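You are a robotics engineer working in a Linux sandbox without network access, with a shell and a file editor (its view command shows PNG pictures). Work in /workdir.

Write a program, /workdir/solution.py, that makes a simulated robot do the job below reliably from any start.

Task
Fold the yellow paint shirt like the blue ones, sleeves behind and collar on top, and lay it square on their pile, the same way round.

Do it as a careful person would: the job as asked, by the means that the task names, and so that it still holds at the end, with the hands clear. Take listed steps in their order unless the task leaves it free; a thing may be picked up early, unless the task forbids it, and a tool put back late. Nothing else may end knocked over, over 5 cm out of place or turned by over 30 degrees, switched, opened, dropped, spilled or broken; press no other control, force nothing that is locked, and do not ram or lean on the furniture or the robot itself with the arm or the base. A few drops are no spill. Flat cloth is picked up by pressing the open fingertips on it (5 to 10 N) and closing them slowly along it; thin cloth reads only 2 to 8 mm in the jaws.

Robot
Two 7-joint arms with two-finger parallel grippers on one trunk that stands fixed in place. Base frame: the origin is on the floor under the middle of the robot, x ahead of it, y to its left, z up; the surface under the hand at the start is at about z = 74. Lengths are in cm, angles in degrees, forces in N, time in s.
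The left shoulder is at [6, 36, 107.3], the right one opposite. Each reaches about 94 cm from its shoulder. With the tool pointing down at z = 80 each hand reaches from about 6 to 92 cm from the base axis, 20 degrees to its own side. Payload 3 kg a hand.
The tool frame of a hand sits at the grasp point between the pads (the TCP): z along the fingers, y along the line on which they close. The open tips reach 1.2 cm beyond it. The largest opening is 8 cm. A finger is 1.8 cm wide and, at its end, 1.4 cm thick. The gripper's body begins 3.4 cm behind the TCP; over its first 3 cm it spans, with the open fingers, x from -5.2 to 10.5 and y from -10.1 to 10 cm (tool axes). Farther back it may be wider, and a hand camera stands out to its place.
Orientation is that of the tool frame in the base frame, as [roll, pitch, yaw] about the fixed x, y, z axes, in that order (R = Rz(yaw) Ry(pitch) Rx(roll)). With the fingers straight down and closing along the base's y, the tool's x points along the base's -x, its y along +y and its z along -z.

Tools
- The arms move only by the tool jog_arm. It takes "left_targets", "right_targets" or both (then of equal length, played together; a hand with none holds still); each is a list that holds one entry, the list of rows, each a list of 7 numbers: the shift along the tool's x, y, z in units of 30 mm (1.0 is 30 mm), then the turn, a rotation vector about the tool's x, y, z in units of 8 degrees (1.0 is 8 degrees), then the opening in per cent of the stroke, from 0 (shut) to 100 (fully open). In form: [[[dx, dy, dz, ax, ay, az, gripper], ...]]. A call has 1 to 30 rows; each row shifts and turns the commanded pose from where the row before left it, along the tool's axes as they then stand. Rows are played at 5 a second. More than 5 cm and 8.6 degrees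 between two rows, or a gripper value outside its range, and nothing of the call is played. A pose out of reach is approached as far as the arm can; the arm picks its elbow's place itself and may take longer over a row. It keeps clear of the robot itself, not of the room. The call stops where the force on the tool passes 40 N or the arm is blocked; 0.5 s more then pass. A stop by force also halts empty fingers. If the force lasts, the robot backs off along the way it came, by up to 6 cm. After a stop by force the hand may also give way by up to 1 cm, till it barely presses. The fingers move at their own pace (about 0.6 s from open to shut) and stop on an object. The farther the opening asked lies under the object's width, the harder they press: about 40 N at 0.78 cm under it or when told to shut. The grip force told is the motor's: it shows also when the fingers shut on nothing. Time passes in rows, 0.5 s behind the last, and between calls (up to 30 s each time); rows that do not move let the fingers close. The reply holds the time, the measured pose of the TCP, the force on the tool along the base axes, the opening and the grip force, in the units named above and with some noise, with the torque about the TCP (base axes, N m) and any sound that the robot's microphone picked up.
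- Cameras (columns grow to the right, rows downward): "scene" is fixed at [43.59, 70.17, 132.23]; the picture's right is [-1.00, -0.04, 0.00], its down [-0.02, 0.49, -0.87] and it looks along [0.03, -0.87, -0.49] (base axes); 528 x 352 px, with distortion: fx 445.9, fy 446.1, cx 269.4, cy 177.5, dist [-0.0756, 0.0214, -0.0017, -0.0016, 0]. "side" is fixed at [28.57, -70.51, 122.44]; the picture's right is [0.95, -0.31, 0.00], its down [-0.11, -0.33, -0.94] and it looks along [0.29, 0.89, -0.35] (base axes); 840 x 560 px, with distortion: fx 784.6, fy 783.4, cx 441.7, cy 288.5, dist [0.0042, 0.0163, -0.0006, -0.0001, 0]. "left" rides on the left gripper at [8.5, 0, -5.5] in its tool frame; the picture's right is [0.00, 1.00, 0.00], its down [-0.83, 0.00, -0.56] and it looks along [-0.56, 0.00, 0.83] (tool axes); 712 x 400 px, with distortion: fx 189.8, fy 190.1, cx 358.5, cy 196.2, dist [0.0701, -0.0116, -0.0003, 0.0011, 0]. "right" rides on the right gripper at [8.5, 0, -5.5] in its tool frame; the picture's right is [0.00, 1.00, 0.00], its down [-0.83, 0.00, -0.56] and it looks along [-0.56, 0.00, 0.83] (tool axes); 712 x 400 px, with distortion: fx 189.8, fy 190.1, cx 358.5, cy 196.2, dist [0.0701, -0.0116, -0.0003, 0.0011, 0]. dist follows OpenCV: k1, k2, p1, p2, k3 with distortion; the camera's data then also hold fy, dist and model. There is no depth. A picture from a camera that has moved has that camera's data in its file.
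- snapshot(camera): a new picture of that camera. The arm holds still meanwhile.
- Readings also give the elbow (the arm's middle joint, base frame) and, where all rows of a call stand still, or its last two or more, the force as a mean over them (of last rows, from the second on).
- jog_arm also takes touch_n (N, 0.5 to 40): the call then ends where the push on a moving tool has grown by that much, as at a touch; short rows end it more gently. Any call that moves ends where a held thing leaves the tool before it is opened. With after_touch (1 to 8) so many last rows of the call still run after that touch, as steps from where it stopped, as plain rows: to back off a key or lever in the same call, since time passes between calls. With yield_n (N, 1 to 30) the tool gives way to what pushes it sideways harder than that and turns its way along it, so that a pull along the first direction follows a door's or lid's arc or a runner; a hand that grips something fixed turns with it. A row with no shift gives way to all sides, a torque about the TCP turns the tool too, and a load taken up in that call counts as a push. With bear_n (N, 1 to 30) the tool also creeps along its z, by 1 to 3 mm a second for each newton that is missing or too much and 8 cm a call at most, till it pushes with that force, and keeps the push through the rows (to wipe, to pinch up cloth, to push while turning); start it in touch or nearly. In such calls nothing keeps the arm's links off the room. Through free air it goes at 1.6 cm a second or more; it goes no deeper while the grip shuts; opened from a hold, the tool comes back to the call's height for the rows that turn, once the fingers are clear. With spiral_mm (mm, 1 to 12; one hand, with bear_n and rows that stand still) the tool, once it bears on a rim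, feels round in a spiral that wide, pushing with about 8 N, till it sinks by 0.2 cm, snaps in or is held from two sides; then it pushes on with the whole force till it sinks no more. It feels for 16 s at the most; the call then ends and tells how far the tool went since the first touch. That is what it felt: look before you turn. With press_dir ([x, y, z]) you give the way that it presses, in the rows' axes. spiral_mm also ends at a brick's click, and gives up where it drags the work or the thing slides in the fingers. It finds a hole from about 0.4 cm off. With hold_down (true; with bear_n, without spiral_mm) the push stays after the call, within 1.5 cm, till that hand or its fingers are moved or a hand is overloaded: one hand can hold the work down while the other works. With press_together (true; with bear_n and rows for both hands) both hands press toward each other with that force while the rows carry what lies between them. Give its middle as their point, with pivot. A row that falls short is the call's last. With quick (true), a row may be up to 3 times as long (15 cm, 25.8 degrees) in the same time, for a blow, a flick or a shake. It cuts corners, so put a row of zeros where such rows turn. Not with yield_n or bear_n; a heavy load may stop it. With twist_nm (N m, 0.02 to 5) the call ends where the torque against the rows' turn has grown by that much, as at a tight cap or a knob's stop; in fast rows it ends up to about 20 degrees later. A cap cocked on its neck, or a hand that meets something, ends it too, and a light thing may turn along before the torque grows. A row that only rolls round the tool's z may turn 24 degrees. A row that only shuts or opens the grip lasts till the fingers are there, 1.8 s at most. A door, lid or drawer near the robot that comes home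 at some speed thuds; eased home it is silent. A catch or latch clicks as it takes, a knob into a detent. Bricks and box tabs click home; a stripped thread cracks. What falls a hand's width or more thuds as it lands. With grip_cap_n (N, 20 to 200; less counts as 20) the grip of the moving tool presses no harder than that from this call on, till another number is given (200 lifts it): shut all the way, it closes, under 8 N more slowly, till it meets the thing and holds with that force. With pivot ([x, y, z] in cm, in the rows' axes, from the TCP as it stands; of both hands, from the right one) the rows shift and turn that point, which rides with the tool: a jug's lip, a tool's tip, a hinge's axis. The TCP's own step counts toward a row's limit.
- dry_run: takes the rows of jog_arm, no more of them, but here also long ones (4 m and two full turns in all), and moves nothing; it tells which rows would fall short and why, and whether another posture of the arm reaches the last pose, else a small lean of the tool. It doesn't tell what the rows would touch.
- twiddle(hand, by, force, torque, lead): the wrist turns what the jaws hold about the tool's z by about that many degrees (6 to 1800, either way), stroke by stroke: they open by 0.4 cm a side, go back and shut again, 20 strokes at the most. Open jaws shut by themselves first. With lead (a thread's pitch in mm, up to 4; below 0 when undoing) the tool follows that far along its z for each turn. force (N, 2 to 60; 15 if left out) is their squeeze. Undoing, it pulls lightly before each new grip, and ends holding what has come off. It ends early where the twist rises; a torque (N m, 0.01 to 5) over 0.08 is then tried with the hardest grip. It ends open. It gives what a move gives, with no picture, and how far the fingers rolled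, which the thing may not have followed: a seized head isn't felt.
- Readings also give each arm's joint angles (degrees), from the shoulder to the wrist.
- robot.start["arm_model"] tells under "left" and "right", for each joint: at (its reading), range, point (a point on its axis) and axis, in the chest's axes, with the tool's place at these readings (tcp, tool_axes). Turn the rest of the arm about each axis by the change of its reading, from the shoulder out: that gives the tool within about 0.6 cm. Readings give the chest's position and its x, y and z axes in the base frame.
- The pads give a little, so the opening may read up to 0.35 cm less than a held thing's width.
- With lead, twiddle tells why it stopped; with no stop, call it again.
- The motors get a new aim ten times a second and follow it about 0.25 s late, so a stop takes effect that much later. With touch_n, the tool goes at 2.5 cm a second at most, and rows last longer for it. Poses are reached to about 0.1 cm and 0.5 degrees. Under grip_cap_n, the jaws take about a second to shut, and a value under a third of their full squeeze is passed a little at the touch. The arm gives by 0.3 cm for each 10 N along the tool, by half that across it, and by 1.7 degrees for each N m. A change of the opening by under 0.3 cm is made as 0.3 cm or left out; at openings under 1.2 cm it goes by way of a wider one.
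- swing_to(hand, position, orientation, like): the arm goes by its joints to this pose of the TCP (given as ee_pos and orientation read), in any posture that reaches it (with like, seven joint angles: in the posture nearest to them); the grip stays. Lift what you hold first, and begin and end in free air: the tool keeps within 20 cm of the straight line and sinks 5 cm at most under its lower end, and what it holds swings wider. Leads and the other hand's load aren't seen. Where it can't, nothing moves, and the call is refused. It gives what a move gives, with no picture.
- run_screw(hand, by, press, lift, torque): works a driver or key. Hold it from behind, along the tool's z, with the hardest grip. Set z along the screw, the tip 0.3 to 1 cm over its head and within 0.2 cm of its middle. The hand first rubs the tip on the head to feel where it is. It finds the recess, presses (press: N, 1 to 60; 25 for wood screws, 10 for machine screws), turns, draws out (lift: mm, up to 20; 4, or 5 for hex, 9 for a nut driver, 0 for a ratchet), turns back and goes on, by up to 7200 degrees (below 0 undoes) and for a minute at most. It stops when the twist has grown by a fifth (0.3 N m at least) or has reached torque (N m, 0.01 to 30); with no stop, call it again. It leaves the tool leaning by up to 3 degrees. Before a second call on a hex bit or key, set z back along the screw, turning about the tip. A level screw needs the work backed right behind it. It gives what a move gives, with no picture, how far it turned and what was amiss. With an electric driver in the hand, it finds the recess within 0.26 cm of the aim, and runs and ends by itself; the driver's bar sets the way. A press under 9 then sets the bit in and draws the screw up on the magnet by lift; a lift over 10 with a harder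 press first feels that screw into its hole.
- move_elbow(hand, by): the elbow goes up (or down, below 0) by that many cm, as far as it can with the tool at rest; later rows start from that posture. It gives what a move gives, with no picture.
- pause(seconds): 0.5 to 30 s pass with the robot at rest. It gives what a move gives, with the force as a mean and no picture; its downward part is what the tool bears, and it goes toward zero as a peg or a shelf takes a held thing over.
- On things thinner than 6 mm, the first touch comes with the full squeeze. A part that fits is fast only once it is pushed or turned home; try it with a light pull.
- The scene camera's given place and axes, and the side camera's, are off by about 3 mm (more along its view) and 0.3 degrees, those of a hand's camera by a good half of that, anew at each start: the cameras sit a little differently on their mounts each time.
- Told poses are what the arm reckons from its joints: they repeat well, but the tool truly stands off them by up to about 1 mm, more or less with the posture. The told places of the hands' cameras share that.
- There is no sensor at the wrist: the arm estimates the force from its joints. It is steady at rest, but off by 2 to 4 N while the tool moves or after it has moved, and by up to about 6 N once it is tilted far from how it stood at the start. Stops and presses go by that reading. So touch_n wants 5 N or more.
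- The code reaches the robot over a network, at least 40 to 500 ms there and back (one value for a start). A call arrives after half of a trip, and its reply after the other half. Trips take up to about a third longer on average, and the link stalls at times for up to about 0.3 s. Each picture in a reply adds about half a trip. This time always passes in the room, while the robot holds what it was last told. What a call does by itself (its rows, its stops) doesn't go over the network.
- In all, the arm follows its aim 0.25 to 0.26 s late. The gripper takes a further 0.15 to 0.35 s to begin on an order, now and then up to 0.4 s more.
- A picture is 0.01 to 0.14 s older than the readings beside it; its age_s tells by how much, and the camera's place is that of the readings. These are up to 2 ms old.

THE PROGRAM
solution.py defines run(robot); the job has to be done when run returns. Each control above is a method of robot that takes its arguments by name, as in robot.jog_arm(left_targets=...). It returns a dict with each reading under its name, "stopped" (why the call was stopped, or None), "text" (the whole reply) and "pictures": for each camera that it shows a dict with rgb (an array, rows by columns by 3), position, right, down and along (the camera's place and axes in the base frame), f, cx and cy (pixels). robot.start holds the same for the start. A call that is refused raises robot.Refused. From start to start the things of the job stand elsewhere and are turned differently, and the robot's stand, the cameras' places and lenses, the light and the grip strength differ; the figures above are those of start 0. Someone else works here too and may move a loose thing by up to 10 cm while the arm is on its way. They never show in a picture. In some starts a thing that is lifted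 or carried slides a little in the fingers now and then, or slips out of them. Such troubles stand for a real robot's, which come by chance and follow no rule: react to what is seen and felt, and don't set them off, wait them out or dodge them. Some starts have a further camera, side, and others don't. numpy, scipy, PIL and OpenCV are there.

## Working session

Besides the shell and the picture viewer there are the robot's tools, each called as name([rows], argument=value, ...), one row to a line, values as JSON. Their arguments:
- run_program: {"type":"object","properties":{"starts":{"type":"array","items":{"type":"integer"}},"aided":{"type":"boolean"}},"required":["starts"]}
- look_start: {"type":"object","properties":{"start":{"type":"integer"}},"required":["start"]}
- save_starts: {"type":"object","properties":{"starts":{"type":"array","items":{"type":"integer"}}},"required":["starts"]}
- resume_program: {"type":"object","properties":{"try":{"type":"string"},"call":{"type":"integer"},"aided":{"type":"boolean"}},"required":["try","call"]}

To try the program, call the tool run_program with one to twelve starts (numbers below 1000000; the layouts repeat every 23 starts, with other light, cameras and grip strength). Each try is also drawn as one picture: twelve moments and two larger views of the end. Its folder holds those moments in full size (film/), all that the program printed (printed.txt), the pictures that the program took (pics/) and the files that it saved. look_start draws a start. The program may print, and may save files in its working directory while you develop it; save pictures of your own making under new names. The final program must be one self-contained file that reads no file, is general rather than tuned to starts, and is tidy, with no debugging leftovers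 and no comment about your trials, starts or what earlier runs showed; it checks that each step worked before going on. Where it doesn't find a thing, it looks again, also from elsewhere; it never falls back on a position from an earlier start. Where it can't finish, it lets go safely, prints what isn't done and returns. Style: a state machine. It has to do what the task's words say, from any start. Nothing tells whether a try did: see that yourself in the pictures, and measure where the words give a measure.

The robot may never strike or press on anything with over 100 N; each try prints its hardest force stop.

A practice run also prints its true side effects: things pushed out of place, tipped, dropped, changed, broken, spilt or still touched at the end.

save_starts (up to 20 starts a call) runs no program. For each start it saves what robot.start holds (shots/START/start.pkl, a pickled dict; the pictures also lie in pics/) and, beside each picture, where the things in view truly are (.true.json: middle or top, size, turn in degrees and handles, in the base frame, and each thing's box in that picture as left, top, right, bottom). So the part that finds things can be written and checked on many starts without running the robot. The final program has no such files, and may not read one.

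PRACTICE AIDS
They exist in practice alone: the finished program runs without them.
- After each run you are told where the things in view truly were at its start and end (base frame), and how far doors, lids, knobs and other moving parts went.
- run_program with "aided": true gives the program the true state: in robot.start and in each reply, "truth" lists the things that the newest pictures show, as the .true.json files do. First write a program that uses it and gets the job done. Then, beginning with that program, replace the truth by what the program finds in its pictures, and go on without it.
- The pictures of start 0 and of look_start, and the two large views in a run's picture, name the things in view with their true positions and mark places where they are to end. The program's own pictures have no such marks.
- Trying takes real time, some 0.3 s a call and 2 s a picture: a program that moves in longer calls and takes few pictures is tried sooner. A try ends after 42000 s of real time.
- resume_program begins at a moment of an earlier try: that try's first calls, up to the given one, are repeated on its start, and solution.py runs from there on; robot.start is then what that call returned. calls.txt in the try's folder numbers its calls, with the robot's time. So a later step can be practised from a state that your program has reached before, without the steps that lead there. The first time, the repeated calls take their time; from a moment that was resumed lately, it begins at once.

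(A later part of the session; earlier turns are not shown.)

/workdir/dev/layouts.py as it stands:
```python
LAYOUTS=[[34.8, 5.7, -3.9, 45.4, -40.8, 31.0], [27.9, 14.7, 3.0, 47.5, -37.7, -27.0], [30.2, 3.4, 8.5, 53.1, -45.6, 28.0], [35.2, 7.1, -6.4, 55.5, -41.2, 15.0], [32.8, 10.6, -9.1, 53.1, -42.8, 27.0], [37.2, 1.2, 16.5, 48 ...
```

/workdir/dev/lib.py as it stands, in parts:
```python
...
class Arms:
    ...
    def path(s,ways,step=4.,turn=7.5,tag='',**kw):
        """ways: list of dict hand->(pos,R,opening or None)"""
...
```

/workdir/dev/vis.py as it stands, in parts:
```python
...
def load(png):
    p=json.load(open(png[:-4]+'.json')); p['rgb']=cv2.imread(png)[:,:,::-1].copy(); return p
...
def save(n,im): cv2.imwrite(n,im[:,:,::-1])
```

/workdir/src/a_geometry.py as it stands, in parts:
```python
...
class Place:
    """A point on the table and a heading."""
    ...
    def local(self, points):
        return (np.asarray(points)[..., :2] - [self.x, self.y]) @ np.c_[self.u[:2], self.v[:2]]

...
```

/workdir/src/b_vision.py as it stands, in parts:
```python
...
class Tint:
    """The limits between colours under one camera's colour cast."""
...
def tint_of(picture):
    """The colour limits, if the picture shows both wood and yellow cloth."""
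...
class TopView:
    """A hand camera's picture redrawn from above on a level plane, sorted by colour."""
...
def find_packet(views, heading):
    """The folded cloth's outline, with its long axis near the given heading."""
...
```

```bash
cd /workdir && python3 - <<'E'
from PIL import Image
d='runs/037_start230019/pics/'
names=['023_left','024_right','029_left','030_right','039_left','040_right']
W=Image.new('RGB',(712*2,400*3))
for i,n in enumerate(names):
    W.paste(Image.open(d+n+'.png').convert('RGB'),((i%2)*712,(i//2)*400))
W.save('dev/m2.png')
E
cat dev/tops.py; ls dev src
```

```text
# tops.py run starts... : last top view in the frame of the pile's true end place (parsed from log or given file)
import sys,glob,re,json; sys.path.insert(0,'dev')
from ends import *
run=sys.argv[1]; cols=[]
END=json.load(open('dev/endpiles.json'))
for s in sys.argv[2:]:
    d=f'runs/{run}_start{s}'; fs=sorted(glob.glob(d+'/pics/*right.png')); L=END.get(f'{run}_{s}',LAYOUTS[int(s)%23][3:])
    im=np.ascontiguousarray(own(load(fs[-1]),*L,79.2,17,14)); cv2.putText(im,d[5:],(4,14),0,.5,(255,255,255)); cols.append(im)
while len(cols)%4: cols.append(cols[0]*0)
save('dev/m1.png',np.vstack([np.hstack(cols[k:k+4]) for k in range(0,len(cols),4)]))
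dev:
build.sh
crop.py
crops.py
debug.py
e1.py
e2.py
e20.py
e21.py
e22.py
e23.py
e24.py
e25.py
e3.py
e4.py
e5.py
e6.py
e7.py
e8.py
endpiles.json
ends.py
exp.py
final_a.py
final_b.py
grid.py
layouts.py
lib.py
m1.png
m2.png
m3.png
meas.py
mont.py
neck.npy
neck.py
neck2.py
one.py
src_016
src_020
src_021
src_029
src_032
src_033
src_035
src_old
strips.py
summ.py
sweep.txt
t1.py
t10.py
t11.py
t12.py
t13.py
t14.py
t15.py
t16.py
t17.py
t18.py
t19.py
t2.py
t3.py
t4.py
t5.py
t6.py
t7.py
t8.py
t9.py
tab.py
tops.py
var.py
vis.py

src:
a_geometry.py
b_vision.py
c_arms.py
d_poses.py
e_job.py
```

View /workdir/dev/m2.png

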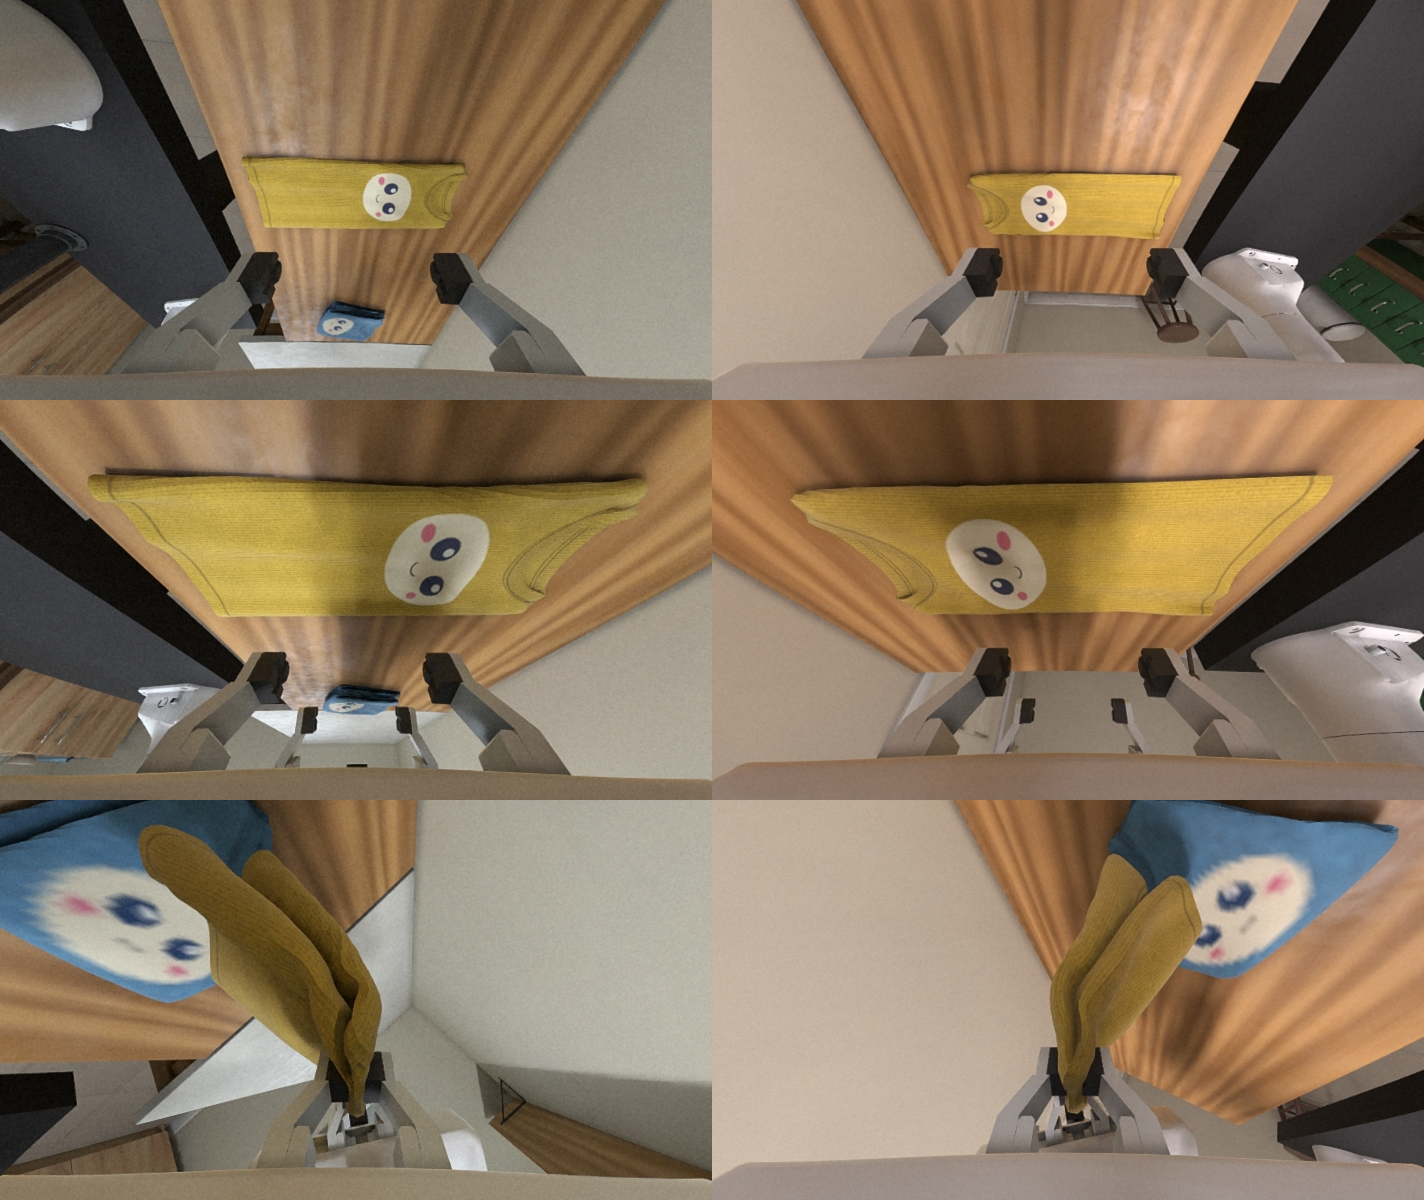

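```bash
cd /workdir && cat > dev/stick.py <<'E'
# stick.py runs... : how far the outermost point of each side stands out from that side's median line
import sys,glob,json,re; sys.path.insert(0,'dev'); sys.path.insert(0,'.')
from vis import load
import numpy as np
ns={}; exec(''.join(open(f'src/{n}.py').read() for n in ('a_geometry','b_vision')),ns); globals().update({k:v for k,v in ns.items() if not k.startswith('__')})
exec(open('dev/layouts.py').read()); END=json.load(open('dev/endpiles.json'))
for d in sorted(sum([glob.glob(f'runs/{r}') for r in sys.argv[1:]],[])):
    run,s=re.findall(r'\d+',d)[:2]; L=END.get(f'{run}_{s}',LAYOUTS[int(s)%23][3:]); pile=Place(*L)
    p=load(sorted(glob.glob(d+'/pics/*right.png'))[-1]); v=TopView(p,tint_of(p) or Tint(),79.4)
    k=find_packet([v],pile.heading)
    if k is None: continue
    out=[]
    for fr in (pile,k.place):
        q=fr.local(k.points); us=np.arange(-9,9.1,1.)
        for sd in (1,-1):
            e=np.array([(sd*q[np.abs(q[:,0]-u)<.5,1]).max() for u in us])
            out+= [e.max()-np.median(e)]
    q=pile.local(k.points)
    print(d[5:].ljust(17),'over pile L %.1f R %.1f'%(q[:,1].max()-9.45,-q[:,1].min()-9.45),' own side (pile frame) L %.1f R %.1f (own frame) L %.1f R %.1f'%tuple(out),' fill %.2f'%k.fill, '  <<<' if max(out)>1.25 else '')
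E
python3 dev/stick.py '034_*' '035_*' '036_*' '037_*'
```

```text
034_start13801    over pile L 1.0 R 0.3  own side (pile frame) L 0.7 R 0.6 (own frame) L 0.5 R 0.4  fill 0.96 
034_start13803    over pile L 1.0 R -0.8  own side (pile frame) L 1.0 R 0.2 (own frame) L 0.3 R 0.2  fill 0.98 
034_start13806    over pile L -0.2 R -0.1  own side (pile frame) L 0.4 R 0.3 (own frame) L 0.4 R 0.2  fill 0.99 
034_start13807    over pile L -0.4 R -0.4  own side (pile frame) L 0.2 R 0.3 (own frame) L 0.3 R 0.3  fill 0.98 
034_start13808    over pile L 0.4 R 0.1  own side (pile frame) L 0.7 R 0.5 (own frame) L 0.2 R 0.6  fill 0.97 
034_start13809    over pile L 0.0 R -0.4  own side (pile frame) L 0.8 R 0.0 (own frame) L 0.6 R 0.2  fill 0.97 
034_start13814    over pile L -0.7 R 0.4  own side (pile frame) L 0.4 R 0.5 (own frame) L 0.2 R 0.8  fill 0.98 
034_start13815    over pile L -0.5 R 0.3  own side (pile frame) L 0.3 R 0.5 (own frame) L 0.5 R 0.2  fill 0.96 
034_start13817    over pile L -0.9 R 0.5  own side (pile frame) L 0.5 R 0.4 (own frame) L 0.3 R 0.2  fill 0.98 
034_start13818    over pile L 0.0 R -0.2  own side (pile frame) L 0.5 R 0.2 (own frame) L 0.3 R 0.2  fill 0.97 
034_start13820    over pile L -0.5 R 0.5  own side (pile frame) L 0.3 R 0.9 (own frame) L 0.6 R 0.8  fill 0.96 
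034_start13821    over pile L -0.9 R 1.1  own side (pile frame) L 0.2 R 0.7 (own frame) L 0.4 R 0.4  fill 0.98 
035_start92000    over pile L 0.4 R 0.1  own side (pile frame) L 1.0 R 0.7 (own frame) L 0.8 R 0.9  fill 0.96 
035_start92002    over pile L 0.1 R -0.2  own side (pile frame) L 0.6 R 0.4 (own frame) L 0.5 R 0.4  fill 0.97 
035_start92004    over pile L -1.0 R -0.2  own side (pile frame) L 0.2 R 0.3 (own frame) L 0.3 R 0.1  fill 0.98 
035_start92005    over pile L 0.5 R -0.5  own side (pile frame) L 0.7 R 0.2 (own frame) L 0.6 R 0.2  fill 0.97 
035_start92010    over pile L -0.2 R 0.4  own side (pile frame) L 0.5 R 0.5 (own frame) L 0.5 R 0.6  fill 0.97 
035_start92011    over pile L -0.0 R -0.4  own side (pile frame) L 0.3 R 0.4 (own frame) L 0.3 R 0.3  fill 0.96 
035_start92012    over pile L -0.4 R 0.3  own side (pile frame) L 0.3 R 0.2 (own frame) L 0.4 R 0.2  fill 0.98 
035_start92013    over pile L 0.4 R 0.6  own side (pile frame) L 0.9 R 0.9 (own frame) L 0.9 R 0.9  fill 0.94 
035_start92015    over pile L -1.2 R 0.2  own side (pile frame) L 0.2 R 0.2 (own frame) L 0.2 R 0.2  fill 0.99 
035_start92016    over pile L -0.0 R -0.7  own side (pile frame) L 0.3 R 0.2 (own frame) L 0.2 R 0.2  fill 0.99 
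035_start92019    over pile L 0.1 R -0.2  own side (pile frame) L 0.4 R 0.3 (own frame) L 0.4 R 0.2  fill 0.98 
035_start92022    over pile L -0.1 R 0.4  own side (pile frame) L 0.4 R 0.7 (own frame) L 0.5 R 0.5  fill 0.96 
036_start138001   over pile L 0.7 R -0.8  own side (pile frame) L 0.5 R 0.4 (own frame) L 0.4 R 0.3  fill 0.98 
036_start138003   over pile L 1.0 R -0.9  own side (pile frame) L 0.6 R 0.2 (own frame) L 0.4 R 0.3  fill 0.98 
036_start138006   over pile L 0.4 R 0.7  own side (pile frame) L 1.0 R 0.7 (own frame) L 1.0 R 0.6  fill 0.95 
036_start138007   over pile L 0.6 R -0.9  own side (pile frame) L 0.5 R 0.2 (own frame) L 0.4 R 0.3  fill 0.98 
036_start138008   over pile L 0.6 R -0.8  own side (pile frame) L 0.6 R 0.3 (own frame) L 0.5 R 0.4  fill 0.97 
036_start138009   over pile L -0.5 R 0.8  own side (pile frame) L 0.2 R 0.5 (own frame) L 0.3 R 0.4  fill 0.96 
036_start138014   over pile L -0.3 R -0.2  own side (pile frame) L 0.4 R 0.4 (own frame) L 0.4 R 0.4  fill 0.98 
036_start138015   over pile L -0.4 R 0.4  own side (pile frame) L 0.5 R 0.7 (own frame) L 0.5 R 0.6  fill 0.96 
036_start138017   over pile L -1.0 R 0.1  own side (pile frame) L 0.2 R 0.2 (own frame) L 0.4 R 0.4  fill 0.98 
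036_start138018   over pile L 0.0 R -0.6  own side (pile frame) L 0.4 R 0.2 (own frame) L 0.2 R 0.4  fill 0.98 
036_start138021   over pile L 0.3 R -0.4  own side (pile frame) L 0.5 R 0.3 (own frame) L 0.3 R 0.4  fill 0.96 
036_start161015   over pile L 0.1 R -0.1  own side (pile frame) L 0.4 R 0.4 (own frame) L 0.4 R 0.4  fill 0.97 
037_start230000   over pile L -0.1 R -0.4  own side (pile frame) L 0.4 R 0.3 (own frame) L 0.4 R 0.2  fill 0.99 
037_start230002   over pile L -0.3 R -0.0  own side (pile frame) L 0.5 R 0.5 (own frame) L 0.6 R 0.4  fill 0.99 
037_start230004   over pile L -0.1 R -0.1  own side (pile frame) L 0.4 R 0.3 (own frame) L 0.4 R 0.3  fill 0.97 
037_start230005   over pile L -0.2 R 0.4  own side (pile frame) L 0.5 R 0.6 (own frame) L 0.5 R 0.3  fill 0.97 
037_start230010   over pile L -0.9 R 0.2  own side (pile frame) L 0.3 R 0.2 (own frame) L 0.2 R 0.2  fill 0.98 
037_start230011   over pile L 0.3 R -1.1  own side (pile frame) L 0.6 R 0.3 (own frame) L 0.3 R 0.1  fill 0.98 
037_start230012   over pile L -0.1 R 0.1  own side (pile frame) L 0.4 R 0.7 (own frame) L 0.6 R 0.4  fill 0.97 
037_start230013   over pile L -0.1 R 0.2  own side (pile frame) L 0.4 R 0.8 (own frame) L 0.4 R 0.9  fill 0.97 
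037_start230016   over pile L -0.0 R 0.4  own side (pile frame) L 0.4 R 0.7 (own frame) L 0.5 R 0.7  fill 0.97 
037_start230019   over pile L 1.2 R -0.6  own side (pile frame) L 1.1 R 0.3 (own frame) L 1.1 R 0.3  fill 0.95 
037_start230020   over pile L -0.2 R 0.1  own side (pile frame) L 0.5 R 0.4 (own frame) L 0.7 R 0.3  fill 0.98 
037_start230022   over pile L -1.1 R 0.9  own side (pile frame) L 0.1 R 0.6 (own frame) L 0.3 R 0.4  fill 0.97 
```

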